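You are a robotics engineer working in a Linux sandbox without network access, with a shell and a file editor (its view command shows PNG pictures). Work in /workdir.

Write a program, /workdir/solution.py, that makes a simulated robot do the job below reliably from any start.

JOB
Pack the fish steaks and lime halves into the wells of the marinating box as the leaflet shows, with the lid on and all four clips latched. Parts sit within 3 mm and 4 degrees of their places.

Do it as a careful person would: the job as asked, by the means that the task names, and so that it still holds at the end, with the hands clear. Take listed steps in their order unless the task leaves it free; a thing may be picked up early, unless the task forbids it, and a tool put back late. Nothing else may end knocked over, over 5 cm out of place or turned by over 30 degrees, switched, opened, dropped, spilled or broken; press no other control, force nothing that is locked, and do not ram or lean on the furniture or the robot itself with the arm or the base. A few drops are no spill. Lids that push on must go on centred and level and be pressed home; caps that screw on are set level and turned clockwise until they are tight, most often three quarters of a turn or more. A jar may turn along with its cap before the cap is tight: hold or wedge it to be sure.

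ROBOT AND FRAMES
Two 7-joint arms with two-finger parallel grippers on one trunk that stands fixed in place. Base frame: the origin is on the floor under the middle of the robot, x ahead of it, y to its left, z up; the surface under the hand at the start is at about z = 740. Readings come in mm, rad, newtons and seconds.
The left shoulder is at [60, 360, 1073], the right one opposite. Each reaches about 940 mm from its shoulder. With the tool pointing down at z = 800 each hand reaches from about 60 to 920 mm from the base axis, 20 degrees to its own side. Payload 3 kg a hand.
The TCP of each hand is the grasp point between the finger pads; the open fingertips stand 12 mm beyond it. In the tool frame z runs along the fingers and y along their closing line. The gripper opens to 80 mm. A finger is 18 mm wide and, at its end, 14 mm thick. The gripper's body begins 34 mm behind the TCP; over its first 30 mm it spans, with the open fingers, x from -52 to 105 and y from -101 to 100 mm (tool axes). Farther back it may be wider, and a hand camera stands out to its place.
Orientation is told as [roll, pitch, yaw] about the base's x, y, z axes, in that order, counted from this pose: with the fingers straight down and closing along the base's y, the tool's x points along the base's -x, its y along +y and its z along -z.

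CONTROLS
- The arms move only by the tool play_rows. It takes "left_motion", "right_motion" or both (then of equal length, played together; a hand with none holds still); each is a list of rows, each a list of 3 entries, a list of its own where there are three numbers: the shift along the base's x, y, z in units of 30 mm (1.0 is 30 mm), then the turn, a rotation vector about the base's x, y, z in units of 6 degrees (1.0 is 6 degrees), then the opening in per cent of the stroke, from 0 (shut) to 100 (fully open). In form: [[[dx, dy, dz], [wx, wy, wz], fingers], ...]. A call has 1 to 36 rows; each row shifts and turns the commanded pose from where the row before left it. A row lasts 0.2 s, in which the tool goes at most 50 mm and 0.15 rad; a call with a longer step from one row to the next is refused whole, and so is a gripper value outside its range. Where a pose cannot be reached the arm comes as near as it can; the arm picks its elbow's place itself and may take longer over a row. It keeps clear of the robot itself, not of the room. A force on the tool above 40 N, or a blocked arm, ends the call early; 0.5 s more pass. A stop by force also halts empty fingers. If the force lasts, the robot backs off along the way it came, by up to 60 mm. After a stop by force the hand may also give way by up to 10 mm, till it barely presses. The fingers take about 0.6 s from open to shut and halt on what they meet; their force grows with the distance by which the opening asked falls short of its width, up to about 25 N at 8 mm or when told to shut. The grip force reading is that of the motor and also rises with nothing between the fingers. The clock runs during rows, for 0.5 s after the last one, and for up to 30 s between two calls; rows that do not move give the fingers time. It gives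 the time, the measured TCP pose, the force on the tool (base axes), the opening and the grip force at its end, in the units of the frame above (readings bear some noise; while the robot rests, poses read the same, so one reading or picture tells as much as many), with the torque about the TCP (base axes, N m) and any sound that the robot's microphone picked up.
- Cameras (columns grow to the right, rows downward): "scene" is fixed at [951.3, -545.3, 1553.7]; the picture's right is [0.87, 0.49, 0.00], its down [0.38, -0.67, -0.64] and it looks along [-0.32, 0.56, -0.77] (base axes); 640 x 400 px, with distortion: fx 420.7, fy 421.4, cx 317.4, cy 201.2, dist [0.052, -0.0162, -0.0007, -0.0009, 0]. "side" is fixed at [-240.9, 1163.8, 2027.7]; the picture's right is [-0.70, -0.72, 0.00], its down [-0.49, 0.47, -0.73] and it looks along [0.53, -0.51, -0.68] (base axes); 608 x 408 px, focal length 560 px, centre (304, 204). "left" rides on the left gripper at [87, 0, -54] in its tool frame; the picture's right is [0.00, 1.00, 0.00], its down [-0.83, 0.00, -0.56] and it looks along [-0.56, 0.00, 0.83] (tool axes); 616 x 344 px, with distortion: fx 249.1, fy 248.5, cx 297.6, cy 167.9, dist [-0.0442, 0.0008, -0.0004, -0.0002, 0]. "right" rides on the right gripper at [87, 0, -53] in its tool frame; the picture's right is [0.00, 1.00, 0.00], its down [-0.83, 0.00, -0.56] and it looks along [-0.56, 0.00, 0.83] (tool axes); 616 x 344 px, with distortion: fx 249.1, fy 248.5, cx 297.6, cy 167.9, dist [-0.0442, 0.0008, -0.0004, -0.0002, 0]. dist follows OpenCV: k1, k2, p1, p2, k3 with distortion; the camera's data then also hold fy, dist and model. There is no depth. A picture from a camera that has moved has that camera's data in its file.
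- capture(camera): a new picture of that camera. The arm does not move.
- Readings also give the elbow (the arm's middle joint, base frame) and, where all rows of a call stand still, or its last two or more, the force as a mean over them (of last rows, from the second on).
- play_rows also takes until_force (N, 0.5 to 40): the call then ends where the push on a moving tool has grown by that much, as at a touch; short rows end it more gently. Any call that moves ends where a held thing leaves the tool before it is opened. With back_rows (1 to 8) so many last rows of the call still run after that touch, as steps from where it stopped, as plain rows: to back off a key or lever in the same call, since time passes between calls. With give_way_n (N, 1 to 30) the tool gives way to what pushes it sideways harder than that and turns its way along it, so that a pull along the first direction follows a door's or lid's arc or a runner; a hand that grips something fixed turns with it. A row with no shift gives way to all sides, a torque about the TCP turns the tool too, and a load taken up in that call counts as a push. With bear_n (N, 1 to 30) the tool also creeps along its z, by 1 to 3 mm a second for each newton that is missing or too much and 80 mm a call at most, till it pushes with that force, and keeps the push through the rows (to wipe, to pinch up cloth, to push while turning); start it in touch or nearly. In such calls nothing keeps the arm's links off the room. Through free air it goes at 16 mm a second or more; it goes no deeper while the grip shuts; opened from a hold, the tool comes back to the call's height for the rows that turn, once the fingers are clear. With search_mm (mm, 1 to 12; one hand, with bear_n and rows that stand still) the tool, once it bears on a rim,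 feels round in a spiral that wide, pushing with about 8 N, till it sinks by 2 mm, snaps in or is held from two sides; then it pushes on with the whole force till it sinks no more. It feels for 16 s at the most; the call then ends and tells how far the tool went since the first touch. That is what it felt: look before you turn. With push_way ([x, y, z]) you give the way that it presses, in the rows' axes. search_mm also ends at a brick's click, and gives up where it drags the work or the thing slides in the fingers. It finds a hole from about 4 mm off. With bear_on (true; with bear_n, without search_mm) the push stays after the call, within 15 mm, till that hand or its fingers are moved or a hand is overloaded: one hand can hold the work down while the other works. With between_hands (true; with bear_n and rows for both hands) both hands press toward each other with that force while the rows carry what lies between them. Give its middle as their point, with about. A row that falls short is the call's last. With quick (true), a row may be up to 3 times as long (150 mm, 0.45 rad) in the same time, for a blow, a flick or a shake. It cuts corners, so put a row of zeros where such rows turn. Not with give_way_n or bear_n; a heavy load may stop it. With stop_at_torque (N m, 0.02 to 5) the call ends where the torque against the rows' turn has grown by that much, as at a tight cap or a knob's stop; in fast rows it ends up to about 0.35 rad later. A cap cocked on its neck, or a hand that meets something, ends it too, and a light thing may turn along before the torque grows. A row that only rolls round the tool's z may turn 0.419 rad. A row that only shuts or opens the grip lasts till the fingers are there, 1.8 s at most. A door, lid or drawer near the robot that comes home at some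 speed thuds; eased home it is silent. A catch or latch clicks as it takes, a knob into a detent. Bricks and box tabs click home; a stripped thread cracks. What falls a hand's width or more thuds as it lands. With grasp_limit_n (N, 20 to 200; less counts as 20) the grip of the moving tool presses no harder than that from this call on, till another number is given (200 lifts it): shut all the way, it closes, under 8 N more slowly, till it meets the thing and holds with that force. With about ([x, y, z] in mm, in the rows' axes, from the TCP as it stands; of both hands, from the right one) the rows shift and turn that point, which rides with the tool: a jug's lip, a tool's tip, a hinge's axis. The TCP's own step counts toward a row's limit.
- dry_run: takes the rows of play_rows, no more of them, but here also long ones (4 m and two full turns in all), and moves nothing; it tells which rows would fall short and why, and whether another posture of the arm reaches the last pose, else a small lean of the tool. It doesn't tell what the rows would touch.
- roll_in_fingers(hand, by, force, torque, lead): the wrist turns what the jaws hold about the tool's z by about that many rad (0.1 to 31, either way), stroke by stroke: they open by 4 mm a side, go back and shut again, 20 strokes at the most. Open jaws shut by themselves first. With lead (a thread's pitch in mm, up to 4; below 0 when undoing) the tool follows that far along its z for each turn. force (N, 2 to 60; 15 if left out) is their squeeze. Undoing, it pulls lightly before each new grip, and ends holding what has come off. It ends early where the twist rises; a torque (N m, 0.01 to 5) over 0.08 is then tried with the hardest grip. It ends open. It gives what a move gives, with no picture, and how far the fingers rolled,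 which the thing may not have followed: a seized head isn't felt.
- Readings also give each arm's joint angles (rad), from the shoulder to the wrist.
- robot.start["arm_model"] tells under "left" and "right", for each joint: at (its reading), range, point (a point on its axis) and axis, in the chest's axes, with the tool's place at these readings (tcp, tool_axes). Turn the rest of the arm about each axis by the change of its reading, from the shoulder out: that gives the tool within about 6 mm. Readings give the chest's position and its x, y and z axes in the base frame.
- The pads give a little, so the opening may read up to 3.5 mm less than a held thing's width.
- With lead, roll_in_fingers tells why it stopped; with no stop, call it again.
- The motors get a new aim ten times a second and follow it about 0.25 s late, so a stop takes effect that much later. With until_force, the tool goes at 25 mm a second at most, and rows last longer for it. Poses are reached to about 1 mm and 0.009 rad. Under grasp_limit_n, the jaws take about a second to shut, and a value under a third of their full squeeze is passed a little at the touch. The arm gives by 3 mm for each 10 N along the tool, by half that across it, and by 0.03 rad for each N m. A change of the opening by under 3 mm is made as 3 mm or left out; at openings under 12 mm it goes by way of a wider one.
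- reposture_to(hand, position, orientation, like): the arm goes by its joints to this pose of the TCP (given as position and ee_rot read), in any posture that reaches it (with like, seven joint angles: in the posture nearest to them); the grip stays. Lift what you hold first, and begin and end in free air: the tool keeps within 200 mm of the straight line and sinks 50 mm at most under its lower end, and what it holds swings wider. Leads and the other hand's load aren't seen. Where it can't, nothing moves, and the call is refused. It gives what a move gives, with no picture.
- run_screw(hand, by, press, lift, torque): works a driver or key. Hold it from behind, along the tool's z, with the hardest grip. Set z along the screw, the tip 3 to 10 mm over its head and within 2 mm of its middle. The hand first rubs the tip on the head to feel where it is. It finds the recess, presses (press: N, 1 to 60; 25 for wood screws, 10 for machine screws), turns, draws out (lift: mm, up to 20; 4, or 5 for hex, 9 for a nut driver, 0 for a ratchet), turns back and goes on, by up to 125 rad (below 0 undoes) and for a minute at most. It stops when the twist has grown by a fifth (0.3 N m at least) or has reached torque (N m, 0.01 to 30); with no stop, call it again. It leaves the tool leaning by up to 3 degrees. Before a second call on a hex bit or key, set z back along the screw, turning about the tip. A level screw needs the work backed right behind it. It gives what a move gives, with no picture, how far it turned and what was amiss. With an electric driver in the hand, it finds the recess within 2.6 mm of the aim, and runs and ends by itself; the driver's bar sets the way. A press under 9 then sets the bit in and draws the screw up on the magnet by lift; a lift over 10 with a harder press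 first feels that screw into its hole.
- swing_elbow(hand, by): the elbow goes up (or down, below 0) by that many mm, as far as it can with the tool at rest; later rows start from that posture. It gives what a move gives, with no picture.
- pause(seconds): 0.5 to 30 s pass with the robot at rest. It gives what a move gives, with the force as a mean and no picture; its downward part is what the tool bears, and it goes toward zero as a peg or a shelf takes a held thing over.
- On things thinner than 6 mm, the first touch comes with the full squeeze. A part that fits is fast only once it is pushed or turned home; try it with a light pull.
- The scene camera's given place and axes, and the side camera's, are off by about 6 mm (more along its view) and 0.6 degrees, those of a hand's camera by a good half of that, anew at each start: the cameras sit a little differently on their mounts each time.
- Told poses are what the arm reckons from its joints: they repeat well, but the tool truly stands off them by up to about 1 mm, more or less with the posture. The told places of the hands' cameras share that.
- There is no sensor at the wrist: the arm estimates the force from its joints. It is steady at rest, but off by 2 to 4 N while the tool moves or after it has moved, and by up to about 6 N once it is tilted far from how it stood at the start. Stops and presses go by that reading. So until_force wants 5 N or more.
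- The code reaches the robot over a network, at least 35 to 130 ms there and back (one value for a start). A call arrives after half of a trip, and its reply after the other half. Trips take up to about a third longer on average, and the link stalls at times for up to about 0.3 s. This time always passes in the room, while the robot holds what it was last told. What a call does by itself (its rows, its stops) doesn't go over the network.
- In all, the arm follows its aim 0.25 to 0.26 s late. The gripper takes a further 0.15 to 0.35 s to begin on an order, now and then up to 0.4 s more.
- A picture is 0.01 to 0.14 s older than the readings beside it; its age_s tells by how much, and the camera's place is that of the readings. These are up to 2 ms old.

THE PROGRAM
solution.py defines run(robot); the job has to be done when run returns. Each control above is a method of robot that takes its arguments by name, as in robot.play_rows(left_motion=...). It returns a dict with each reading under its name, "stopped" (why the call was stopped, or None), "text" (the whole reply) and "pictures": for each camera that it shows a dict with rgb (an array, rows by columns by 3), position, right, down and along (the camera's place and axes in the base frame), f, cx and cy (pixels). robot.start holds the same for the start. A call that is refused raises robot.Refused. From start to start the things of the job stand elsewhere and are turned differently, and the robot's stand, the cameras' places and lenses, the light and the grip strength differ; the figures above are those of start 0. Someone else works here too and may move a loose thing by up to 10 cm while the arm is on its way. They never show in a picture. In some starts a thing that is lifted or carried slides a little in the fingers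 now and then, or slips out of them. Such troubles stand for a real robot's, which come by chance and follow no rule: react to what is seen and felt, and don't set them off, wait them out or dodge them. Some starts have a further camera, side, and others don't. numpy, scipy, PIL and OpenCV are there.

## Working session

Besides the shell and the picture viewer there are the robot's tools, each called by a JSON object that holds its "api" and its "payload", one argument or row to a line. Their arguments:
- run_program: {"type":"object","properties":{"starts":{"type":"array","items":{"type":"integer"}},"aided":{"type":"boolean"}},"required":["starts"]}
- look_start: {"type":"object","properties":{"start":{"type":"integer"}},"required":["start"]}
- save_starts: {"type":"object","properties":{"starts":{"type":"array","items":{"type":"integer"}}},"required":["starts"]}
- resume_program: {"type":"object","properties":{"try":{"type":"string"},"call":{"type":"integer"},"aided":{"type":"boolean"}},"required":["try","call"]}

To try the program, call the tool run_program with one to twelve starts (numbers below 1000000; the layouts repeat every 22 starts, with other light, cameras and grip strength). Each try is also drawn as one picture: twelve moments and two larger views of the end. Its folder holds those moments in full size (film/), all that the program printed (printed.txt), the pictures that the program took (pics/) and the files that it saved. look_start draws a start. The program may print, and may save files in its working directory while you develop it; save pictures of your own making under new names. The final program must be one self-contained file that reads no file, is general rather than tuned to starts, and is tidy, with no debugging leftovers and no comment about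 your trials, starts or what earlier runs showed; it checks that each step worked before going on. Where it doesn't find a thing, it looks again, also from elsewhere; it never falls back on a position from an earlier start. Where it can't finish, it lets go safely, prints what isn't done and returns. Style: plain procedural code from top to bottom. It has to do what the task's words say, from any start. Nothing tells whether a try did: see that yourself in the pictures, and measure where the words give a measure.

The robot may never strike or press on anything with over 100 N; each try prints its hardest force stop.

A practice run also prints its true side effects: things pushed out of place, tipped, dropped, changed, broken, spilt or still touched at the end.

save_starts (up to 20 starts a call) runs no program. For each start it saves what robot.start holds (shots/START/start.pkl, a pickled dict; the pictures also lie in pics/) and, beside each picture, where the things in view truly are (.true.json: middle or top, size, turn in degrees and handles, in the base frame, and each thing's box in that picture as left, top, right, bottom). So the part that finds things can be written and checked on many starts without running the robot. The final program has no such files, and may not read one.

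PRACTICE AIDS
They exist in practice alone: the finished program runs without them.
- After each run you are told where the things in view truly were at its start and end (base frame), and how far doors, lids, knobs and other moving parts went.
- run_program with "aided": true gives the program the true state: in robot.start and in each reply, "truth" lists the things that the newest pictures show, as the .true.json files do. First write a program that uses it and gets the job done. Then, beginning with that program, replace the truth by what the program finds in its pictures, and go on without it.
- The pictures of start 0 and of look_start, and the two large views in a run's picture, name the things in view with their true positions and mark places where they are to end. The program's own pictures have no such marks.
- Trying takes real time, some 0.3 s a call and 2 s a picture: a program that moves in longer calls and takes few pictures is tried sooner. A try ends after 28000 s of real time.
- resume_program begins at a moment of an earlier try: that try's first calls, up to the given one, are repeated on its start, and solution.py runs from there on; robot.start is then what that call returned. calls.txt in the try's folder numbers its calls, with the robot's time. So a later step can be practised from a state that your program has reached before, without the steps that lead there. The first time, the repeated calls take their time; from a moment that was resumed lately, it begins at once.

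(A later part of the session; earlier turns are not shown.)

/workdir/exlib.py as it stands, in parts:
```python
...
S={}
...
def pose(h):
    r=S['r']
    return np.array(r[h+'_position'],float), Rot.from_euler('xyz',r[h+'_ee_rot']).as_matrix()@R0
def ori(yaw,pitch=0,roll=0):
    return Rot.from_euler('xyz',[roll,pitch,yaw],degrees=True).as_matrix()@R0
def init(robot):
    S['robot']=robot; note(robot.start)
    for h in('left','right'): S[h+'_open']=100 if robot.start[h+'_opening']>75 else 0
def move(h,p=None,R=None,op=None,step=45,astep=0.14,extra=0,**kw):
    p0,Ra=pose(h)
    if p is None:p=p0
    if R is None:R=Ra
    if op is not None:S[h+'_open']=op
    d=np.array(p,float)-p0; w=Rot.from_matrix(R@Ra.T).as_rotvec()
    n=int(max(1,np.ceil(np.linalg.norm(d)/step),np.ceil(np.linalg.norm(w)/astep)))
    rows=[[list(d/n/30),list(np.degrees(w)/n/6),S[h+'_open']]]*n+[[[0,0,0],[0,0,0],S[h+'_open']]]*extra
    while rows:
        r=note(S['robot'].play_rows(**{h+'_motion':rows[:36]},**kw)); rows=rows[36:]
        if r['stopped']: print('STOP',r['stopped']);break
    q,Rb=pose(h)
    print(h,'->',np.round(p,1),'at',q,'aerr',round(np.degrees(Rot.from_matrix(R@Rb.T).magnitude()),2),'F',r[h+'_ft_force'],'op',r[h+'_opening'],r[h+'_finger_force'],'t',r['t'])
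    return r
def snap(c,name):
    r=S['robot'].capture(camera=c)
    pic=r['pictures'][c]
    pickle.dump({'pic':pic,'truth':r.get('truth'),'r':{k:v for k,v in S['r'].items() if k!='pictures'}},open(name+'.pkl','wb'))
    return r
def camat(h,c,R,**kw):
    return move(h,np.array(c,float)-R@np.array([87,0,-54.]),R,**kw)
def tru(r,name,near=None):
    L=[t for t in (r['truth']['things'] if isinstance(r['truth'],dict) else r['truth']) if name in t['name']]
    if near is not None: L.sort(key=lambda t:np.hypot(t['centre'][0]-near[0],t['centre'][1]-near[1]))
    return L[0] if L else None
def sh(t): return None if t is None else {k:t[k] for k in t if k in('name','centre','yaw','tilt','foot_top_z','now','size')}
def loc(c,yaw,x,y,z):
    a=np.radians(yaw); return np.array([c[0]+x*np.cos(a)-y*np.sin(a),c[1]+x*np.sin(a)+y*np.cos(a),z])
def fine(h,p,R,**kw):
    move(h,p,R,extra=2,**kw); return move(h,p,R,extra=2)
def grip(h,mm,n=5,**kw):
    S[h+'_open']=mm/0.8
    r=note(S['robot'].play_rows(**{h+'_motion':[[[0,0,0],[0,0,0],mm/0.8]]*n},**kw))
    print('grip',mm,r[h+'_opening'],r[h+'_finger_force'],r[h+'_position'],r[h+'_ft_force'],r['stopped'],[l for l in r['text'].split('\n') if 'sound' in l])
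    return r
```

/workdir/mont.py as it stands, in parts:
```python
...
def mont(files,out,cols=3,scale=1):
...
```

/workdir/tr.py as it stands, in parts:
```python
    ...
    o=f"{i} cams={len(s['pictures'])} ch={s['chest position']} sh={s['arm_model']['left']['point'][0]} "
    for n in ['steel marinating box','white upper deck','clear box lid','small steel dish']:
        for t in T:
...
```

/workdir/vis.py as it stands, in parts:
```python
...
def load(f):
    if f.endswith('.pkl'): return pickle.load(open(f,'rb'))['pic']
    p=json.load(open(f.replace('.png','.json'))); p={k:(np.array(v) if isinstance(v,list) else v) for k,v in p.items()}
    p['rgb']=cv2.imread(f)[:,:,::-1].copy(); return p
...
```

```bash
cd /workdir; cat $(ls -d runs/* | tail -1)/printed.txt | sed 's/turmeric rubbed fish //; s/steel marinating //' | cut -c1-330
```

```text
left -> [618 -56 900] at [616.9 -56.2 900. ] aerr 0.23 F [0.5, 0.4, 0.7] op 80.1 0.2 t 2.7
left -> [618 -56 820] at [619.1 -56.  820.1] aerr 0.44 F [0.6, -0.3, 0.3] op 80.1 0.1 t 4.1
left -> [618 -56 820] at [617.8 -55.8 819.9] aerr 0.39 F [1.1, 0.2, 0.6] op 80.1 0.0 t 5.3
left -> [618 -56 762] at [618.6 -56.4 762. ] aerr 0.48 F [0.4, -0.1, -0.2] op 80.1 0.0 t 7.1
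left -> [618 -56 762] at [617.6 -55.7 762. ] aerr 0.44 F [1.3, -0.2, -0.6] op 80.1 0.1 t 8.3
grip 52 52.0 0.0 [617.5, -55.6, 762.0] [1.2, 0.0, -0.4] None []
grip 48 47.9 0.1 [617.5, -55.6, 762.0] [1.1, -0.1, -0.1] None []
grip 45 46.4 5.6 [617.6, -55.6, 762.1] [1.3, -0.1, -0.2] None []
grip 42 44.9 13.4 [617.5, -55.6, 762.0] [1.2, 0.0, -0.4] None []
grip 0 41.8 34.7 [617.5, -55.6, 762.0] [1.3, -0.2, -0.2] None []
left -> [618 -56 880] at [617.8 -56.5 879.2] aerr 0.41 F [1.3, 0.4, 0.1] op 41.8 35.1 t 19.6
{'name': 'steak', 'centre': [618.0, -56.0, 866.0], 'size': [76.0, 48.0, 18.0], 'yaw': 52.0, 'tilt': 0, 'foot_top_z': [857.0, 876.0]}
left -> [578.6 283.8 880. ] at [579.5 282.6 880.5] aerr 0.42 F [1.3, -0.1, -0.6] op 41.8 34.9 t 22.8
left -> [578.6 283.8 830. ] at [578.  285.  830.9] aerr 0.34 F [0.9, 0.4, -0.6] op 41.8 34.7 t 24.9
left -> [578.6 283.8 830. ] at [578.6 284.1 829.5] aerr 0.55 F [0.3, 0.1, -0.1] op 41.8 35.6 t 26.1
left -> [578.6 283.8 795. ] at [578.3 283.6 794.9] aerr 0.32 F [1.1, -0.4, 0.4] op 41.8 35.3 t 27.9
left -> [578.6 283.8 795. ] at [578.5 283.8 795.3] aerr 0.25 F [0.9, -0.5, -0.3] op 41.8 34.8 t 29.1
{'name': 'steak', 'centre': [579.0, 284.0, 782.0], 'size': [76.0, 48.0, 18.0], 'yaw': 27.0, 'tilt': 1, 'foot_top_z': [773.0, 792.0]}
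left -> [578.6 283.8 785. ] at [578.4 283.7 785.5] aerr 0.25 F [0.2, 0.1, 0.0] op 41.8 35.0 t 30.6
[-0.04, -0.02, 0.11] {'name': 'steak', 'centre': [579.0, 284.0, 773.0], 'size': [76.0, 48.0, 18.0], 'yaw': 27.0, 'tilt': 1, 'foot_top_z': [763.0, 782.0]} {'name': 'box', 'centre': [494.0, 289.0, 773.0], 'size': [256.0, 186.0, 66.0], 'yaw': 27.0, 'tilt': 0, 'foot_top_z': [740.0, 806.0]}
left -> [578.6 283.8 780. ] at [578.7 283.7 779.3] aerr 0.5 F [0.9, 0.5, 0.2] op 41.8 35.0 t 31.9
[-0.04, 0.05, 0.0] {'name': 'steak', 'centre': [579.0, 284.0, 767.0], 'size': [76.0, 48.0, 18.0], 'yaw': 27.0, 'tilt': 0, 'foot_top_z': [757.0, 776.0]} {'name': 'box', 'centre': [494.0, 289.0, 773.0], 'size': [256.0, 186.0, 66.0], 'yaw': 27.0, 'tilt': 0, 'foot_top_z': [740.0, 806.0]}
left -> [578.6 283.8 777. ] at [578.8 283.5 777.3] aerr 0.3 F [1.0, -0.2, 1.4] op 41.8 35.2 t 33.3
[0.01, 0.06, 0.06] {'name': 'steak', 'centre': [579.0, 284.0, 764.0], 'size': [76.0, 48.0, 18.0], 'yaw': 27.0, 'tilt': 1, 'foot_top_z': [755.0, 774.0]} {'name': 'box', 'centre': [494.0, 289.0, 773.0], 'size': [256.0, 186.0, 66.0], 'yaw': 27.0, 'tilt': 0, 'foot_top_z': [740.0, 806.0]}
left -> [578.6 283.8 775. ] at [579.1 283.7 774.8] aerr 0.34 F [0.1, 0.2, 1.1] op 41.8 34.8 t 34.7
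[0.02, -0.01, 0.07] {'name': 'steak', 'centre': [579.0, 284.0, 762.0], 'size': [76.0, 48.0, 18.0], 'yaw': 27.0, 'tilt': 0, 'foot_top_z': [753.0, 771.0]} {'name': 'box', 'centre': [494.0, 289.0, 773.0], 'size': [256.0, 186.0, 66.0], 'yaw': 27.0, 'tilt': 0, 'foot_top_z': [740.0, 806.0]}
left -> [578.6 283.8 773. ] at [578.6 284.2 772.9] aerr 0.21 F [0.6, 1.2, 1.0] op 41.8 35.7 t 36.0
[-0.11, 0.08, 0.04] {'name': 'steak', 'centre': [579.0, 284.0, 760.0], 'size': [76.0, 48.0, 18.0], 'yaw': 27.0, 'tilt': 0, 'foot_top_z': [751.0, 769.0]} {'name': 'box', 'centre': [494.0, 289.0, 773.0], 'size': [256.0, 186.0, 66.0], 'yaw': 27.0, 'tilt': 0, 'foot_top_z': [740.0, 806.0]}
left -> [578.6 283.8 771. ] at [578.3 284.1 771.6] aerr 0.29 F [-0.4, 1.0, 2.1] op 41.8 35.3 t 37.4
[-0.11, -0.07, 0.08] {'name': 'steak', 'centre': [579.0, 284.0, 759.0], 'size': [76.0, 48.0, 18.0], 'yaw': 27.0, 'tilt': 0, 'foot_top_z': [749.0, 768.0]} {'name': 'box', 'centre': [494.0, 289.0, 773.0], 'size': [256.0, 186.0, 66.0], 'yaw': 27.0, 'tilt': 0, 'foot_top_z': [740.0, 806.0]}
left -> [578.6 283.8 769. ] at [578.8 283.9 771.3] aerr 0.66 F [-2.0, 2.0, 7.8] op 41.8 34.9 t 38.8
[-0.34, -0.27, 0.06] {'name': 'steak', 'centre': [579.0, 284.0, 758.0], 'size': [76.0, 48.0, 18.0], 'yaw': 27.0, 'tilt': 1, 'foot_top_z': [749.0, 768.0]} {'name': 'box', 'centre': [494.0, 289.0, 773.0], 'size': [256.0, 186.0, 66.0], 'yaw': 27.0, 'tilt': 0, 'foot_top_z': [740.0, 806.0]}
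left -> [578.6 283.8 767. ] at [579.2 283.5 771. ] aerr 1.0 F [-5.6, 4.1, 17.2] op 41.8 35.5 t 40.2
[-0.81, -0.58, -0.03] {'name': 'steak', 'centre': [580.0, 283.0, 758.0], 'size': [76.0, 48.0, 18.0], 'yaw': 27.0, 'tilt': 1, 'foot_top_z': [748.0, 768.0]} {'name': 'box', 'centre': [494.0, 289.0, 773.0], 'size': [256.0, 186.0, 66.0], 'yaw': 27.0, 'tilt': 0, 'foot_top_z': [740.0, 806.0]}
{'name': 'steak', 'centre': [580.0, 283.0, 758.0], 'size': [76.0, 48.0, 18.0], 'yaw': 27.0, 'tilt': 1, 'foot_top_z': [748.0, 768.0]}
grip 52 51.3 0.0 [578.5, 284.9, 770.9] [-1.3, 4.0, 2.1] None []
{'name': 'steak', 'centre': [581.0, 283.0, 755.0], 'size': [76.0, 48.0, 18.0], 'yaw': 27.0, 'tilt': 0, 'foot_top_z': [746.0, 764.0]} {'name': 'box', 'centre': [496.0, 288.0, 773.0], 'size': [256.0, 186.0, 66.0], 'yaw': 26.0, 'tilt': 0, 'foot_top_z': [740.0, 806.0]}
grip 56 55.3 0.0 [578.0, 286.0, 770.9] [-1.2, 3.1, 1.3] None []
{'name': 'steak', 'centre': [581.0, 282.0, 755.0], 'size': [76.0, 48.0, 18.0], 'yaw': 27.0, 'tilt': 0, 'foot_top_z': [746.0, 764.0]} {'name': 'box', 'centre': [496.0, 287.0, 773.0], 'size': [256.0, 186.0, 66.0], 'yaw': 26.0, 'tilt': 0, 'foot_top_z': [740.0, 806.0]}
grip 60 59.7 0.0 [577.8, 286.5, 770.6] [-2.7, 4.1, 1.8] None []
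{'name': 'steak', 'centre': [582.0, 281.0, 755.0], 'size': [76.0, 48.0, 18.0], 'yaw': 26.0, 'tilt': 0, 'foot_top_z': [746.0, 764.0]} {'name': 'box', 'centre': [497.0, 286.0, 773.0], 'size': [256.0, 186.0, 66.0], 'yaw': 26.0, 'tilt': 0, 'foot_top_z': [740.0, 806.0]}
left -> [578.6 283.8 850. ] at [579.  280.5 843.3] aerr 2.3 F [1.0, -1.2, -0.1] op 60.2 0.1 t 49.2
{'name': 'steak', 'centre': [582.0, 278.0, 755.0], 'size': [76.0, 48.0, 18.0], 'yaw': 25.0, 'tilt': 0, 'foot_top_z': [746.0, 764.0]} {'name': 'box', 'centre': [498.0, 284.0, 773.0], 'size': [256.0, 186.0, 66.0], 'yaw': 25.0, 'tilt': 0, 'foot_top_z': [740.0, 806.0]}
left -> [578.6 283.8 900. ] at [578.3 284.5 899.8] aerr 0.25 F [0.1, 0.5, -0.8] op 80.1 0.0 t 50.3
left -> [603  88 900] at [603.3  87.1 900.5] aerr 0.31 F [0.8, 0.6, 1.8] op 80.1 0.0 t 51.9
left -> [603  88 820] at [603.2  88.9 819.8] aerr 0.37 F [0.3, -1.1, -0.6] op 80.1 0.1 t 53.2
left -> [603  88 820] at [602.9  87.6 820.3] aerr 0.44 F [1.2, -1.6, -0.1] op 80.1 0.1 t 54.4
left -> [603  88 762] at [602.5  88.5 762. ] aerr 0.41 F [0.5, 0.8, 1.2] op 80.1 0.1 t 56.3
left -> [603  88 762] at [603.4  87.8 761.9] aerr 0.32 F [0.7, 1.0, 1.1] op 80.1 0.1 t 57.5
grip 52 52.0 0.0 [603.4, 87.8, 761.9] [0.8, 0.9, 1.2] None []
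grip 48 47.9 0.3 [603.4, 87.7, 762.0] [0.8, 0.7, 1.1] None []
grip 45 46.4 5.8 [603.4, 87.8, 762.0] [0.7, 1.1, 1.2] None []
grip 42 44.9 13.7 [603.4, 87.8, 762.0] [0.8, 0.9, 1.1] None []
grip 0 39.6 31.6 [603.5, 87.8, 761.9] [0.6, 0.8, 1.1] None []
left -> [603  88 880] at [602.8  88.4 879.5] aerr 0.32 F [1.4, -0.2, -0.1] op 39.6 31.7 t 68.1
{'name': 'steak', 'centre': [603.0, 88.0, 866.0], 'size': [76.0, 48.0, 18.0], 'yaw': 23.0, 'tilt': 0, 'foot_top_z': [857.0, 876.0]}
left -> [539.5 360.5 880. ] at [538.8 360.2 880.4] aerr 0.34 F [1.1, -0.3, -0.6] op 39.6 31.8 t 70.2
left -> [539.5 360.5 830. ] at [540.4 360.1 830.2] aerr 0.32 F [1.4, 0.8, 0.1] op 39.6 31.6 t 71.6
left -> [539.5 360.5 830. ] at [539.7 361.  830.2] aerr 0.24 F [1.1, 0.6, 0.4] op 39.6 31.9 t 72.8
left -> [539.5 360.5 795. ] at [539.8 360.6 794.9] aerr 0.57 F [1.4, -1.7, 0.2] op 39.4 32.0 t 74.6
left -> [539.5 360.5 795. ] at [539.6 360.5 794.7] aerr 0.41 F [0.7, -0.5, 0.0] op 39.4 31.2 t 75.8
{'name': 'steak', 'centre': [540.0, 360.0, 782.0], 'size': [76.0, 48.0, 18.0], 'yaw': 27.0, 'tilt': 0, 'foot_top_z': [773.0, 791.0]}
left -> [539.5 360.5 785. ] at [540.6 358.6 788.2] aerr 0.75 F [1.3, -5.4, 7.3] op 37.7 32.8 t 77.7
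[0.36, 0.18, 0.12] {'name': 'steak', 'centre': [541.0, 359.0, 775.0], 'size': [76.0, 48.0, 18.0], 'yaw': 27.0, 'tilt': 1, 'foot_top_z': [766.0, 785.0]} {'name': 'box', 'centre': [498.0, 284.0, 773.0], 'size': [256.0, 186.0, 66.0], 'yaw': 25.0, 'tilt': 0, 'foot_top_z': [740.0, 806.0]}
left -> [539.5 360.5 780. ] at [540.8 358.3 787.4] aerr 1.16 F [-1.6, -10.5, 23.3] op 37.6 32.0 t 79.1
[1.02, 0.4, 0.26] {'name': 'steak', 'centre': [541.0, 359.0, 774.0], 'size': [76.0, 48.0, 18.0], 'yaw': 27.0, 'tilt': 1, 'foot_top_z': [765.0, 784.0]} {'name': 'box', 'centre': [498.0, 284.0, 773.0], 'size': [256.0, 186.0, 66.0], 'yaw': 25.0, 'tilt': 0, 'foot_top_z': [740.0, 806.0]}
{'name': 'steak', 'centre': [541.0, 359.0, 774.0], 'size': [76.0, 48.0, 18.0], 'yaw': 27.0, 'tilt': 1, 'foot_top_z': [765.0, 784.0]}
grip 52 51.0 0.0 [542.2, 356.7, 788.0] [3.1, -5.0, 1.6] None []
{'name': 'steak', 'centre': [542.0, 359.0, 755.0], 'size': [76.0, 48.0, 18.0], 'yaw': 27.0, 'tilt': 0, 'foot_top_z': [746.0, 764.0]} {'name': 'box', 'centre': [498.0, 287.0, 773.0], 'size': [256.0, 186.0, 66.0], 'yaw': 26.0, 'tilt': 0, 'foot_top_z': [740.0, 806.0]}
grip 56 55.3 0.1 [542.8, 355.7, 788.4] [1.7, -2.5, 0.4] None []
{'name': 'steak', 'centre': [542.0, 360.0, 755.0], 'size': [76.0, 48.0, 18.0], 'yaw': 27.0, 'tilt': 0, 'foot_top_z': [746.0, 764.0]} {'name': 'box', 'centre': [498.0, 288.0, 773.0], 'size': [256.0, 186.0, 66.0], 'yaw': 26.0, 'tilt': 0, 'foot_top_z': [740.0, 806.0]}
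grip 60 59.5 0.1 [543.0, 354.7, 788.9] [3.3, -4.2, 0.5] None []
{'name': 'steak', 'centre': [542.0, 360.0, 755.0], 'size': [76.0, 48.0, 18.0], 'yaw': 27.0, 'tilt': 0, 'foot_top_z': [746.0, 764.0]} {'name': 'box', 'centre': [498.0, 288.0, 773.0], 'size': [256.0, 186.0, 66.0], 'yaw': 26.0, 'tilt': 0, 'foot_top_z': [740.0, 806.0]}
left -> [539.5 360.5 850. ] at [534.8 367.  838.5] aerr 2.45 F [0.4, 0.1, 0.8] op 60.2 0.0 t 88.1
{'name': 'steak', 'centre': [539.0, 367.0, 755.0], 'size': [76.0, 48.0, 18.0], 'yaw': 28.0, 'tilt': 0, 'foot_top_z': [746.0, 764.0]} {'name': 'box', 'centre': [497.0, 294.0, 773.0], 'size': [256.0, 186.0, 66.0], 'yaw': 28.0, 'tilt': 0, 'foot_top_z': [740.0, 806.0]}
left -> [539.5 360.5 900. ] at [539.4 360.9 899.4] aerr 0.12 F [1.9, 0.3, 0.9] op 80.1 0.0 t 89.6
```

```bash
cd /workdir; python3 - <<'E'
s=open('exlib.py').read()
s=s.replace("    p0,Ra=pose(h)\n    if p is None","    p0,Ra=S.get(h+'cmd') or pose(h)\n    if p is None")
s=s.replace("    q,Rb=pose(h)\n","    q,Rb=pose(h); S[h+'cmd']=None if r['stopped'] else (np.array(p,float),R)\n    snd=[l for l in r['text'].split('\\n') if not l.startswith(('left','right','chest','t:'))]\n    if snd: print(snd)\n    if S.get('quiet'): return r\n")
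s=s.replace("{k:t[k] for k in t if k in('name','centre','yaw','tilt','foot_top_z','now','size')}","[t[k] for k in t if k in('centre','yaw','tilt','foot_top_z','now')]")
s=s.replace("move(h,p,R,extra=2,**kw); return move(h,p,R,extra=2)","return move(h,p,R,extra=2,**kw)")
open('exlib.py','w').write(s)
E
cat > ex3.py <<'E'
def lean(yaw,phi): return ori(yaw,0,phi)
def run(robot):
    init(robot); h='left'
    B=(494,289);by=27
    for k,(s,yaw,w) in enumerate((((618,-56),52,(73,-43)),((603,88),23,(-73,43)))):
        R=ori(yaw)
        move(h,[*s,900],R,op=85); fine(h,[*s,820],R)
        fine(h,[*s,760],R,step=15)
        for mm in (54,45): grip(h,mm)
        move(h,[*s,880],R,step=20)
        sg=np.sign(w[1]); R=lean(by,8*sg); p=loc(B,by,w[0],sg*40,880)
        move(h,p,R); p[2]=830; fine(h,p,R); snap(h,'d%d'%k); 
        p[2]=785; fine(h,p,R,step=10); r=snap(h,'e%d'%k); print(sh(tru(r,'steak',p)))
        for z in (775,771,769,767,765) if k else (770,):
            p[2]=z; r=move(h,p,R,extra=3,step=5); print(r['left_moment'],sh(tru(r,'steak',p)),sh(tru(r,'marinating')))
            if r['left_ft_force'][2]>6: break
        r=snap(h,'f%d'%k); print(sh(tru(r,'steak',p)))
        for mm in (54,): r=grip(h,mm); print(sh(tru(r,'steak',p)),sh(tru(r,'marinating')))
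        p[2]=850; move(h,p,R,step=10);r=snap(h,'g%d'%k); print(sh(tru(r,'steak',p)),sh(tru(r,'marinating')))
        p[2]=900; move(h,p,R,op=100)
    print('DECK'); D=(351,603); R=ori(-112+90)
    move(h,[*D,900],R,op=60); fine(h,[*D,800],R); snap(h,'deck_a'); fine(h,[*D,762],R,step=10)
    grip(h,28);grip(h,0); r=snap(h,'deck_b'); print(sh(tru(r,'deck')))
    move(h,[*D,860],R,step=20); R=ori(by-90); move(h,[*B,860],R,step=30); fine(h,[*B,840],R); r=snap(h,'deck_c'); print(sh(tru(r,'deck')),sh(tru(r,'marinating')))
    r=move(h,[*B,780],R,step=4,until_force=8); print(r['text']); r=snap(h,'deck_d'); print(sh(tru(r,'deck')),sh(tru(r,'marinating')))
    grip(h,45); move(h,[*B,900],R); r=snap(h,'deck_e'); print(sh(tru(r,'deck')),sh(tru(r,'marinating')))
    camat('left',[494,289,990],ori(27-90,34));snap('left','deck_f')
    for k,(s,w) in enumerate((((259,179),55),((259,111),-55))):
        R=ori(-90); move(h,[*s,900],R,op=70); fine(h,[*s,810],R); snap(h,'lime_a%d'%k); fine(h,[*s,764],R,step=10)
        for mm in (42,36,32): grip(h,mm)
        move(h,[*s,860],R,step=20); r=snap(h,'lime_b%d'%k); print(sh(tru(r,'lime',s)))
        R=ori(by-90); p=loc(B,by,0,w,860); move(h,p,R); p[2]=815; fine(h,p,R); snap(h,'lime_c%d'%k)
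        for z in (802,799,797,795,793,791,789):
            p[2]=z; r=move(h,p,R,extra=3,step=5); print(sh(tru(r,'lime',p)))
            if r['left_ft_force'][2]>4: break
        grip(h,46); p[2]=880; move(h,p,R,step=15); r=snap(h,'lime_d%d'%k); print(sh(tru(r,'lime',p)))
    print('LID'); D=(654,608); R=ori(1)
    move(h,[*D,900],R,op=70); fine(h,[*D,800],R); snap(h,'lid_a'); fine(h,[*D,766],R,step=10)
    grip(h,36);grip(h,0); r=snap(h,'lid_b'); print(sh(tru(r,'lid')))
    move(h,[*D,870],R,step=20); R=ori(by); move(h,[500,500,870],R,step=30); move(h,[*B,870],R,step=30); fine(h,[*B,845],R); r=snap(h,'lid_c'); print(sh(tru(r,'lid')),sh(tru(r,'marinating')))
    r=move(h,[*B,810],R,step=4,until_force=8); r=snap(h,'lid_d'); print(sh(tru(r,'lid')),sh(tru(r,'marinating')))
    r=move(h,[*B,810],R,step=2,until_force=22); print(sh(tru(r,'lid')),sh(tru(r,'marinating')))
    grip(h,50); move(h,[*B,900],R); r=snap(h,'lid_e'); print(sh(tru(r,'lid')),sh(tru(r,'marinating')))
    camat('left',[494,289,1030],ori(27-90,34));snap('left','lid_f')
    move(h,[494,200,950],ori(0))
    camat('right',[520,-130,960],ori(90,-56));snap('right','hand')
    move(h,[494,200,950],ori(-90));snap('right','hand2')
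    move(h,[494,400,1000],ori(0))
    camat('right',[450,120,950],ori(27,-20));camat('right',loc(B,by,-110,-150,860),ori(27,-15));snap('right','clip')
E
cat exlib.py ex3.py > solution.py
```

```text
(no output)
```

{"api": "run_program", "payload": {
  "starts": [2],
  "aided": true
}}

```text
start 2: the program ran to its end; ended at 174 s after 124 calls; force stops 0; side effects: none; picture: runs/006_start2/film.png
truly, at the start (base frame, mm): steel marinating box middle [494.0, 289.0, 773.0], turned 27.0 degrees; white upper deck middle [351.0, 603.0, 755.0], turned -112.0 degrees; clear box lid middle [654.0, 608.0, 756.0], turned 1.0 degrees; turmeric rubbed fish steak middle [249.0, -4.0, 751.0], turned 93.0 degrees; turmeric rubbed fish steak middle [281.0, -181.0, 751.0], turned 89.0 degrees; turmeric rubbed fish steak middle [368.0, -99.0, 751.0], turned 107.0 degrees; turmeric rubbed fish steak middle [517.0, -248.0, 749.0], turned -73.0 degrees; turmeric rubbed fish steak middle [618.0, -56.0, 749.0], turned 52.0 degrees; turmeric rubbed fish steak middle [603.0, 88.0, 749.0], turned 23.0 degrees; turmeric rubbed fish steak middle [734.0, -103.0, 749.0], turned -71.0 degrees; turmeric rubbed fish steak middle [395.0, 91.0, 749.0], turned 166.0 degrees; lime half middle [259.0, 179.0, 754.0], turned -90.0 degrees; lime half middle [259.0, 111.0, 754.0], turned -90.0 degrees; right box clip middle [634.0, 360.0, 781.0], turned to 70.0 degrees (shut 0.0, open 70.0); leaflet middle [812.0, 241.0, 873.0], turned -90.0 degrees; front box clip middle [549.0, 180.0, 781.0], turned to 70.0 degrees (shut 0.0, open 70.0)
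truly, at the end (base frame, mm): steel marinating box middle [494.0, 289.0, 773.0], turned 27.0 degrees; white upper deck middle [493.0, 288.0, 787.0], turned -153.0 degrees; clear box lid middle [494.0, 288.0, 816.0], turned 27.0 degrees; turmeric rubbed fish steak middle [249.0, -4.0, 751.0], turned 93.0 degrees; turmeric rubbed fish steak middle [281.0, -181.0, 751.0], turned 89.0 degrees; turmeric rubbed fish steak middle [368.0, -99.0, 751.0], turned 107.0 degrees; turmeric rubbed fish steak middle [517.0, -248.0, 749.0], turned -73.0 degrees; turmeric rubbed fish steak middle [579.0, 284.0, 755.0], turned 26.0 degrees; turmeric rubbed fish steak middle [411.0, 294.0, 755.0], turned 26.0 degrees; turmeric rubbed fish steak middle [734.0, -103.0, 749.0], turned -71.0 degrees; turmeric rubbed fish steak middle [395.0, 91.0, 749.0], turned 166.0 degrees; lime half middle [469.0, 338.0, 786.0], turned -63.0 degrees; lime half middle [519.0, 240.0, 786.0], turned -63.0 degrees; front box clip middle [549.0, 180.0, 781.0], turned to 69.0 degrees (shut 0.0, open 70.0); left box clip middle [354.0, 218.0, 781.0], turned to 70.0 degrees (shut 0.0, open 70.0); back box clip middle [439.0, 398.0, 781.0], turned to 70.0 degrees (shut 0.0, open 70.0)
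truly, parts that move: right box clip turns from 0 (shut) to 70 (open) degrees: 70 at the start, 70 to 70 on the way, 70 at the end; front box clip turns from 0 (shut) to 70 (open) degrees: 70 at the start, 68.8 to 70 on the way, 69 at the end; back box clip turns from 0 (shut) to 70 (open) degrees: 70 at the start, 70 to 70 on the way, 70 at the end; left box clip turns from 0 (shut) to 70 (open) degrees: 70 at the start, 70 to 70 on the way, 70 at the end
0.0, 772.0]]
left -> [654 608 870] at [653.6 607.7 870.4] aerr 0.32 F [0.6, 0.0, -2.4] op 27.5 38.8 t 142.7
left -> [500 500 870] at [500.4 500.1 870.3] aerr 0.31 F [0.7, -1.0, -2.2] op 27.5 38.8 t 144.7
left -> [494 289 870] at [493.3 288.7 870.5] aerr 0.29 F [0.8, 0.2, -1.9] op 27.5 38.9 t 146.9
left -> [494 289 845] at [493.7 288.9 845.7] aerr 0.32 F [-0.6, -0.2, -0.4] op 27.5 39.3 t 148.1
[[493.0, 288.0, 835.0], 27.0, 0, [818.0, 852.0]] [[494.0, 289.0, 773.0], 27.0, 0, [740.0, 806.0]]
STOP stopped in row 7 (left hand): the force on the tool changed by as much as was asked; the commanded pose now lies on the row's line, as far along as the tool got
["stopped in row 7 (left hand): the force on the tool changed by as much as was asked; the commanded pose now lies on the row's line, as far along as the tool got"]
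left -> [494 289 810] at [494.  289.  826.7] aerr 0.21 F [0.2, -0.7, -1.7] op 27.5 39.8 t 150.1
[[494.0, 289.0, 816.0], 27.0, 0, [800.0, 832.0]] [[494.0, 289.0, 773.0], 27.0, 0, [740.0, 806.0]]
STOP stopped in row 5 (left hand): the force on the tool changed by as much as was asked; the commanded pose now lies on the row's line, as far along as the tool got
["stopped in row 5 (left hand): the force on the tool changed by as much as was asked; the commanded pose now lies on the row's line, as far along as the tool got"]
left -> [494 289 810] at [494.  288.8 826.5] aerr 0.32 F [1.0, -0.1, 0.6] op 27.5 39.0 t 151.9
[[494.0, 288.0, 816.0], 27.0, 0, [800.0, 832.0]] [[494.0, 289.0, 773.0], 27.0, 0, [740.0, 806.0]]
grip 50 49.6 0.0 [494.0, 288.8, 826.5] [0.1, -1.0, 0.8] None []
left -> [494 289 900] at [493.6 288.6 899.8] aerr 0.36 F [1.1, -0.6, -0.2] op 49.6 0.1 t 155.0
[[494.0, 288.0, 816.0], 27.0, 0, [800.0, 832.0]] [[494.0, 289.0, 773.0], 27.0, 0, [740.0, 806.0]]
left -> [513.  251.6 936.6] at [513.  252.3 936.6] aerr 0.37 F [1.1, -0.4, 0.5] op 49.6 0.0 t 158.1
left -> [494 200 950] at [494.2 200.5 949.3] aerr 0.45 F [-0.2, -0.5, 1.1] op 49.6 0.1 t 160.5
right -> [ 520.   -36.6 1001.9] at [ 520.6  -36.7 1002.4] aerr 0.37 F [1.5, -3.2, -1.0] op 80.1 0.0 t 163.7
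left -> [494 200 950] at [494.1 200.7 949.8] aerr 0.31 F [0.1, -0.4, 0.8] op 49.6 0.1 t 166.8
left -> [ 494  400 1000] at [ 493.7  400.5 1000.1] aerr 0.29 F [0.0, -0.5, 0.8] op 49.6 0.1 t 169.8
right -> [539.3 165.5 929. ] at [539.8 166.8 929.1] aerr 0.24 F [2.7, -1.1, -0.4] op 80.1 0.1 t 172.2
right -> [551.4 149.9 830.4] at [551.6 150.7 830.4] aerr 0.26 F [1.9, -2.2, 0.3] op 80.1 0.0 t 173.4
```

```bash
cd /workdir; cat $(ls -d runs/* | tail -1)/printed.txt | grep -v '^right_\|^chest' | sed 's/\.0\b//g' | cut -c1-230
```

```text
left -> [618 -56 900] at [617.5 -56.9 900.3] aerr 0.08 F [0.8, 1, 0.8] op 68 0.2 t 2.4
left -> [618 -56 820] at [617.8 -55.9 820. ] aerr 0.08 F [-0.3, -1.2, 1.2] op 68 0.1 t 3.8
left -> [618 -56 760] at [617.5 -56.1 760.1] aerr 0.08 F [0.4, 0.1, 0.8] op 68 0.1 t 5.5
grip 54 54.1 0.1 [617.5, -56.1, 760.2] [0.4, 0, 1] None []
grip 45 46.4 5.5 [617.5, -56.1, 760.2] [0.4, 0.1, 0.9] None []
left -> [618 -56 880] at [617.3 -55.6 879.6] aerr 0.08 F [0.7, 0.7, -1] op 46.4 5 t 11.3
left -> [577.2 286.5 880. ] at [576.5 286.1 880.1] aerr 0.62 F [0.8, 0.3, 0.5] op 46.4 5.2 t 13.4
left -> [577.2 286.5 830. ] at [576.8 286.3 829.8] aerr 0.13 F [0.5, 1, -0.2] op 46.4 5.8 t 14.8
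left -> [577.2 286.5 785. ] at [576.6 286.5 784.6] aerr 0.13 F [-0.4, 1.2, 0.2] op 46.4 5 t 16.9
[[578, 285, 773], 26, 8, [761, 786]]
left -> [577.2 286.5 770. ] at [577.1 286.3 770. ] aerr 0.13 F [-0.5, 2.1, -0.3] op 46.4 5 t 18.7
[-0.17, -0.08, -0.03] [[578, 285, 759], 26, 8, [747, 771]] [[494, 289, 773], 27, 0, [740, 806]]
[[578, 285, 759], 26, 8, [747, 771]]
grip 54 54.4 0 [577.1, 286.3, 770] [-0.6, 2.1, 0.4] None []
[[579, 284, 755], 26, 0, [746, 764]] [[494, 289, 773], 27, 0, [740, 806]]
left -> [577.2 286.5 850. ] at [576.  286.2 849.1] aerr 0.13 F [1, 0.2, -0.5] op 54.4 0 t 22.8
[[579, 284, 755], 26, 0, [746, 764]] [[494, 289, 773], 27, 0, [740, 806]]
left -> [577.2 286.5 900. ] at [576.7 287.  899.2] aerr 0.13 F [0.4, 1.1, -0.7] op 80.1 0.1 t 23.8
left -> [603  88 900] at [603.1  87.6 900.1] aerr 0.23 F [0.2, -0.3, 0.3] op 68 0 t 25.4
left -> [603  88 820] at [602.9  87.8 819.9] aerr 0.23 F [1.2, 0.8, 1.6] op 68 0.1 t 26.8
left -> [603  88 760] at [602.9  87.  760.3] aerr 0.23 F [1.1, -1.3, 1.4] op 68 0 t 28.6
grip 54 54.1 0.1 [602.7, 87.5, 760.2] [1.9, -1.5, 1.6] None []
grip 45 46.4 5.9 [602.7, 87.4, 760.6] [1.4, -0.9, 1.5] None []
left -> [603  88 880] at [603.   87.8 879.5] aerr 0.26 F [-0.2, -0.4, -0.1] op 46.4 5.3 t 34.3
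left -> [410.8 291.5 880. ] at [410.3 291.9 879.7] aerr 0.46 F [0.3, -0.6, 0.1] op 46.4 5.2 t 36.2
left -> [410.8 291.5 830. ] at [410.5 291.9 830.1] aerr 0.3 F [0.1, -0.2, 0.1] op 46.4 4.9 t 37.6
left -> [410.8 291.5 785. ] at [410.2 291.4 784.8] aerr 0.3 F [0.6, 0.6, 0.5] op 46.4 5.4 t 39.7
[[411, 293, 774], 26, 8, [762, 786]]
left -> [410.8 291.5 775. ] at [410.4 292.2 774.6] aerr 0.3 F [1.1, 0.1, 0.3] op 46.4 5.3 t 41.3
[-0.04, -0.01, 0.05] [[411, 294, 763], 26, 8, [751, 775]] [[494, 289, 773], 27, 0, [740, 806]]
left -> [410.8 291.5 771. ] at [410.3 291.9 770.9] aerr 0.3 F [1.2, -0.1, 0.6] op 46.4 5.7 t 42.7
[-0.02, 0.01, 0.08] [[411, 294, 760], 26, 8, [748, 772]] [[494, 289, 773], 27, 0, [740, 806]]
left -> [410.8 291.5 769. ] at [410.4 292.2 769.4] aerr 0.3 F [0.9, -0.2, 0.7] op 46.4 5.3 t 44.1
[0, -0.05, 0.08] [[411, 294, 758], 26, 8, [746, 770]] [[494, 289, 773], 27, 0, [740, 806]]
left -> [410.8 291.5 767. ] at [410.6 292.2 768.1] aerr 0.31 F [0.5, 0.3, 4.2] op 46.4 5.5 t 45.5
[0.01, -0.09, 0.07] [[411, 294, 757], 26, 6, [746, 769]] [[494, 289, 773], 27, 0, [740, 806]]
left -> [410.8 291.5 765. ] at [410.3 291.8 767.4] aerr 0.44 F [0.1, 0.7, 7.5] op 46.2 5.4 t 46.8
[-0.07, -0.03, 0.04] [[411, 293, 757], 26, 5, [746, 768]] [[494, 289, 773], 27, 0, [740, 806]]
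[[411, 293, 757], 26, 5, [746, 768]]
grip 54 54.4 0.1 [410.2, 291.9, 767.4] [1.8, -0.6, 1.1] None []
[[411, 294, 755], 26, 0, [746, 764]] [[494, 289, 773], 27, 0, [740, 806]]
left -> [410.8 291.5 850. ] at [410.1 291.5 849.3] aerr 0.26 F [0.9, -1.3, 0.3] op 54.4 0 t 51.7
[[411, 294, 755], 26, 0, [746, 764]] [[494, 289, 773], 27, 0, [740, 806]]
left -> [410.8 291.5 900. ] at [410.2 291.4 900. ] aerr 0.13 F [0.6, -0.2, -0.9] op 80.1 0.1 t 52.8
DECK
left -> [351 603 900] at [349.8 603.3 899.6] aerr 0.16 F [1, -0.7, 0.6] op 47.9 0.1 t 55.1
left -> [351 603 800] at [350.4 603.2 799.9] aerr 0.26 F [1.3, 1.2, 1] op 47.9 0.1 t 56.7
left -> [351 603 762] at [350.4 603.3 761.7] aerr 0.26 F [0.9, 0.9, 0.3] op 47.9 0 t 58.5
grip 28 28.1 0 [350.4, 603.3, 761.8] [0.9, 0.7, 0.3] None []
grip 0 17.7 39.3 [350.4, 603.3, 761.7] [1.2, 0.8, 0.3] None []
[[351, 603, 755], -112, 0, [740, 770]]
left -> [351 603 860] at [350.  602.6 859.7] aerr 0.31 F [2.1, 0.1, -1.3] op 17.7 39.1 t 64.1
left -> [494 289 860] at [493.5 288.6 859.8] aerr 0.19 F [1, 2.5, -1.5] op 17.7 38.5 t 67.1
left -> [494 289 840] at [492.8 288.5 839.4] aerr 0.19 F [0.5, -0.2, -2] op 17.7 38.7 t 68.3
[[493, 288, 833], -153, 0, [817, 848]] [[494, 289, 773], 27, 0, [740, 806]]
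STOP stopped in row 14 (left hand): the force on the tool changed by as much as was asked; the commanded pose now lies on the row's line, as far along as the tool got
["stopped in row 14 (left hand): the force on the tool changed by as much as was asked; the commanded pose now lies on the row's line, as far along as the tool got"]
left -> [494 289 780] at [493.1 288.8 793.6] aerr 0.11 F [1, 1.2, -1.5] op 17.7 38.8 t 71.7
t: 71.7
left_position: [493.1, 288.8, 793.6]
left_ee_rot: [0.001, 0, -1.098]
left_ft_force: [1, 1.2, -1.5]
left_moment: [-0.23, 0.16, 0.06]
left_opening: 17.7
left_finger_force: 38.8
left_joint angles: [0.538, 0.321, -0.305, 2.571, 0.344, 0.278, -1.183]
left_elbow: [223, 292, 1348]
left joints allow a turn about the tool's z of: [3.491, -3.84]
stopped in row 14 (left hand): the force on the tool changed by as much as was asked; the commanded pose now lies on the row's line, as far along as the tool got
[[493, 289, 787], -153, 0, [772, 802]] [[494, 289, 773], 27, 0, [740, 806]]
grip 45 44.7 0.2 [493.1, 288.7, 793.6] [0.6, 0.8, -0.2] None []
left -> [494 289 900] at [494.1 288.7 900.3] aerr 0.19 F [1.5, -0.3, 0.2] op 44.7 0 t 75
[[493, 288, 787], -153, 0, [772, 802]] [[494, 289, 773], 27, 0, [740, 806]]
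left -> [513.  251.6 896.6] at [513.4 250.5 897. ] aerr 0.33 F [0.1, -1, 0.4] op 44.7 0 t 76.6
left -> [259 179 900] at [259.2 178.7 899.8] aerr 0.15 F [1.1, -0.4, 1.5] op 55.8 0.1 t 80.4
left -> [259 179 810] at [258.9 178.2 810.2] aerr 0.15 F [1.3, -0.6, 0.5] op 55.8 0.2 t 81.8
left -> [259 179 764] at [259.2 178.  764. ] aerr 0.15 F [0.6, -0.2, 0.6] op 55.8 0.1 t 83.8
grip 42 41.7 0.1 [259.2, 178, 764] [0.6, -0.2, 0.7] None []
grip 36 35.7 0.1 [259.2, 178, 764] [0.6, -0.1, 0.7] None []
grip 32 33.7 6.8 [259.2, 178, 764.1] [0.8, -0.2, 1.2] None []
left -> [259 179 860] at [259.2 178.5 860.1] aerr 0.19 F [-0.6, 0.2, -0.4] op 33.5 6.9 t 91.1
[[259, 180, 850], -90, 0, [840, 860]]
left -> [469. 338. 860.] at [469.4 338.6 860. ] aerr 0.45 F [0.6, -0.3, 2] op 33.5 7.1 t 93
left -> [469. 338. 815.] at [469.4 337.6 814.9] aerr 0.39 F [-0.2, -0.3, 1.1] op 33.7 7.2 t 94.2
left -> [469. 338. 802.] at [468.8 337.5 802.3] aerr 0.39 F [0.1, 0, 2.1] op 33.7 6.9 t 96
[[469, 338, 792], -64, 0, [782, 802]]
left -> [469. 338. 799.] at [468.9 337.4 799.4] aerr 0.39 F [0.1, 0.6, 1.7] op 33.7 6.8 t 97.4
[[468, 338, 789], -64, 0, [779, 799]]
left -> [469. 338. 797.] at [468.9 337.4 797.2] aerr 0.39 F [0.1, 0.2, 1.7] op 33.7 7.1 t 98.8
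[[468, 338, 787], -64, 0, [777, 797]]
left -> [469. 338. 795.] at [469.  337.5 796.1] aerr 0.33 F [-0.1, -0.2, 4.8] op 33.7 7.4 t 100.1
[[469, 338, 786], -64, 0, [776, 796]]
grip 46 45.6 0.1 [469, 337.5, 795.2] [0.6, 0.1, 2.1] None []
left -> [469. 338. 880.] at [468.7 338.  880.6] aerr 0.33 F [1, 0.2, -0.8] op 45.6 0 t 103.9
[[469, 338, 786], -63, 0, [776, 796]]
left -> [259 111 900] at [259.  110.5 900.8] aerr 0.17 F [1.6, -0.3, -0.2] op 55.6 0 t 106
left -> [259 111 810] at [259.4 110.6 810.6] aerr 0.09 F [0.8, 0.3, 0.3] op 55.6 0.1 t 107.3
left -> [259 111 764] at [258.9 110.9 764.5] aerr 0.09 F [0.6, 0.2, 0.4] op 55.6 0 t 109.4
grip 42 41.7 0.1 [258.9, 110.9, 764.5] [0.6, 0.2, 0.4] None []
grip 36 35.5 0.1 [258.9, 110.9, 764.5] [0.6, 0.3, 0.5] None []
grip 32 33.3 7.4 [258.9, 110.9, 764.5] [0.5, 0.3, 0.6] None []
left -> [259 111 860] at [258.8 111.1 861. ] aerr 0.09 F [0.4, -1.3, -0.2] op 33.3 7.6 t 116.1
[[259, 111, 850], -90, 0, [840, 860]]
left -> [519. 240. 860.] at [518.8 240.  860.6] aerr 0.09 F [0.2, 0.4, -0.1] op 33.3 7.2 t 118.3
left -> [519. 240. 815.] at [518.9 239.5 816. ] aerr 0.12 F [-0.2, -0.4, 1.1] op 33.3 7.5 t 119.5
left -> [519. 240. 802.] at [518.6 239.2 803.1] aerr 0.12 F [-0.5, -0.6, 1.3] op 33.3 7.4 t 121.3
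[[518, 240, 793], -63, 1, [782, 803]]
left -> [519. 240. 799.] at [518.5 239.  800.5] aerr 0.12 F [0.1, -0.4, 1.4] op 33.3 7.4 t 122.7
[[518, 240, 790], -63, 1, [780, 800]]
left -> [519. 240. 797.] at [518.9 239.3 798.2] aerr 0.12 F [0.7, -0.5, 1] op 33.3 7.2 t 124.1
[[518, 240, 788], -63, 1, [778, 798]]
left -> [519. 240. 795.] at [518.8 239.3 796.5] aerr 0.12 F [0.6, 0.2, 2] op 33.5 7.7 t 125.5
[[519, 240, 786], -63, 0, [776, 796]]
left -> [519. 240. 793.] at [519.  239.3 796.2] aerr 0.12 F [-0.8, -0.2, 8.8] op 33.5 7.4 t 126.8
[[519, 240, 786], -63, 0, [776, 796]]
grip 46 46.4 0 [518.9, 239.2, 796.3] [0.5, -0.1, 1] None []
left -> [519. 240. 880.] at [519.2 239.3 880.4] aerr 0.03 F [0.3, 0.3, -0.2] op 46.4 0.1 t 131
[[519, 240, 786], -63, 0, [776, 796]]
LID
left -> [654 608 900] at [653.6 607.8 900.4] aerr 0.22 F [1.2, 0.5, 0] op 56.4 0 t 133.5
left -> [654 608 800] at [654.  607.6 800.3] aerr 0.32 F [0.7, 1.3, 1.2] op 56.4 0.1 t 135.1
left -> [654 608 766] at [653.9 607.6 766.6] aerr 0.32 F [1, 0.6, 1.7] op 56.4 0 t 136.9
grip 36 36.4 0.1 [653.9, 607.6, 766.7] [1.1, 0.5, 1.8] None []
grip 0 27.5 38.5 [653.9, 607.6, 766.6] [0.5, -0.2, 2.4] None []
[[654, 607, 756], 1, 0, [740, 772]]
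left -> [654 608 870] at [653.6 607.7 870.4] aerr 0.32 F [0.6, 0, -2.4] op 27.5 38.8 t 142.7
left -> [500 500 870] at [500.4 500.1 870.3] aerr 0.31 F [0.7, -1, -2.2] op 27.5 38.8 t 144.7
left -> [494 289 870] at [493.3 288.7 870.5] aerr 0.29 F [0.8, 0.2, -1.9] op 27.5 38.9 t 146.9
left -> [494 289 845] at [493.7 288.9 845.7] aerr 0.32 F [-0.6, -0.2, -0.4] op 27.5 39.3 t 148.1
[[493, 288, 835], 27, 0, [818, 852]] [[494, 289, 773], 27, 0, [740, 806]]
STOP stopped in row 7 (left hand): the force on the tool changed by as much as was asked; the commanded pose now lies on the row's line, as far along as the tool got
["stopped in row 7 (left hand): the force on the tool changed by as much as was asked; the commanded pose now lies on the row's line, as far along as the tool got"]
left -> [494 289 810] at [494.  289.  826.7] aerr 0.21 F [0.2, -0.7, -1.7] op 27.5 39.8 t 150.1
[[494, 289, 816], 27, 0, [800, 832]] [[494, 289, 773], 27, 0, [740, 806]]
STOP stopped in row 5 (left hand): the force on the tool changed by as much as was asked; the commanded pose now lies on the row's line, as far along as the tool got
["stopped in row 5 (left hand): the force on the tool changed by as much as was asked; the commanded pose now lies on the row's line, as far along as the tool got"]
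left -> [494 289 810] at [494.  288.8 826.5] aerr 0.32 F [1, -0.1, 0.6] op 27.5 39 t 151.9
[[494, 288, 816], 27, 0, [800, 832]] [[494, 289, 773], 27, 0, [740, 806]]
grip 50 49.6 0 [494, 288.8, 826.5] [0.1, -1, 0.8] None []
left -> [494 289 900] at [493.6 288.6 899.8] aerr 0.36 F [1.1, -0.6, -0.2] op 49.6 0.1 t 155
[[494, 288, 816], 27, 0, [800, 832]] [[494, 289, 773], 27, 0, [740, 806]]
left -> [513.  251.6 936.6] at [513.  252.3 936.6] aerr 0.37 F [1.1, -0.4, 0.5] op 49.6 0 t 158.1
left -> [494 200 950] at [494.2 200.5 949.3] aerr 0.45 F [-0.2, -0.5, 1.1] op 49.6 0.1 t 160.5
right -> [ 520.   -36.6 1001.9] at [ 520.6  -36.7 1002.4] aerr 0.37 F [1.5, -3.2, -1] op 80.1 0 t 163.7
left -> [494 200 950] at [494.1 200.7 949.8] aerr 0.31 F [0.1, -0.4, 0.8] op 49.6 0.1 t 166.8
left -> [ 494  400 1000] at [ 493.7  400.5 1000.1] aerr 0.29 F [0, -0.5, 0.8] op 49.6 0.1 t 169.8
right -> [539.3 165.5 929. ] at [539.8 166.8 929.1] aerr 0.24 F [2.7, -1.1, -0.4] op 80.1 0.1 t 172.2
right -> [551.4 149.9 830.4] at [551.6 150.7 830.4] aerr 0.26 F [1.9, -2.2, 0.3] op 80.1 0 t 173.4
```

```bash
cd /workdir; python3 -c "
from vis import *; from mont import *
D='runs/006_start2/'
mont([load(D+n+'.pkl')['rgb'][:,:,::-1] for n in 'd0 e0 g0 d1 e1 g1 deck_a deck_c deck_f lime_a0 lime_c0 lime_d1 lid_c lid_e lid_f hand hand2 clip'.split()],'tmp/m.png',3)
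"
```

```text
(no output)
```

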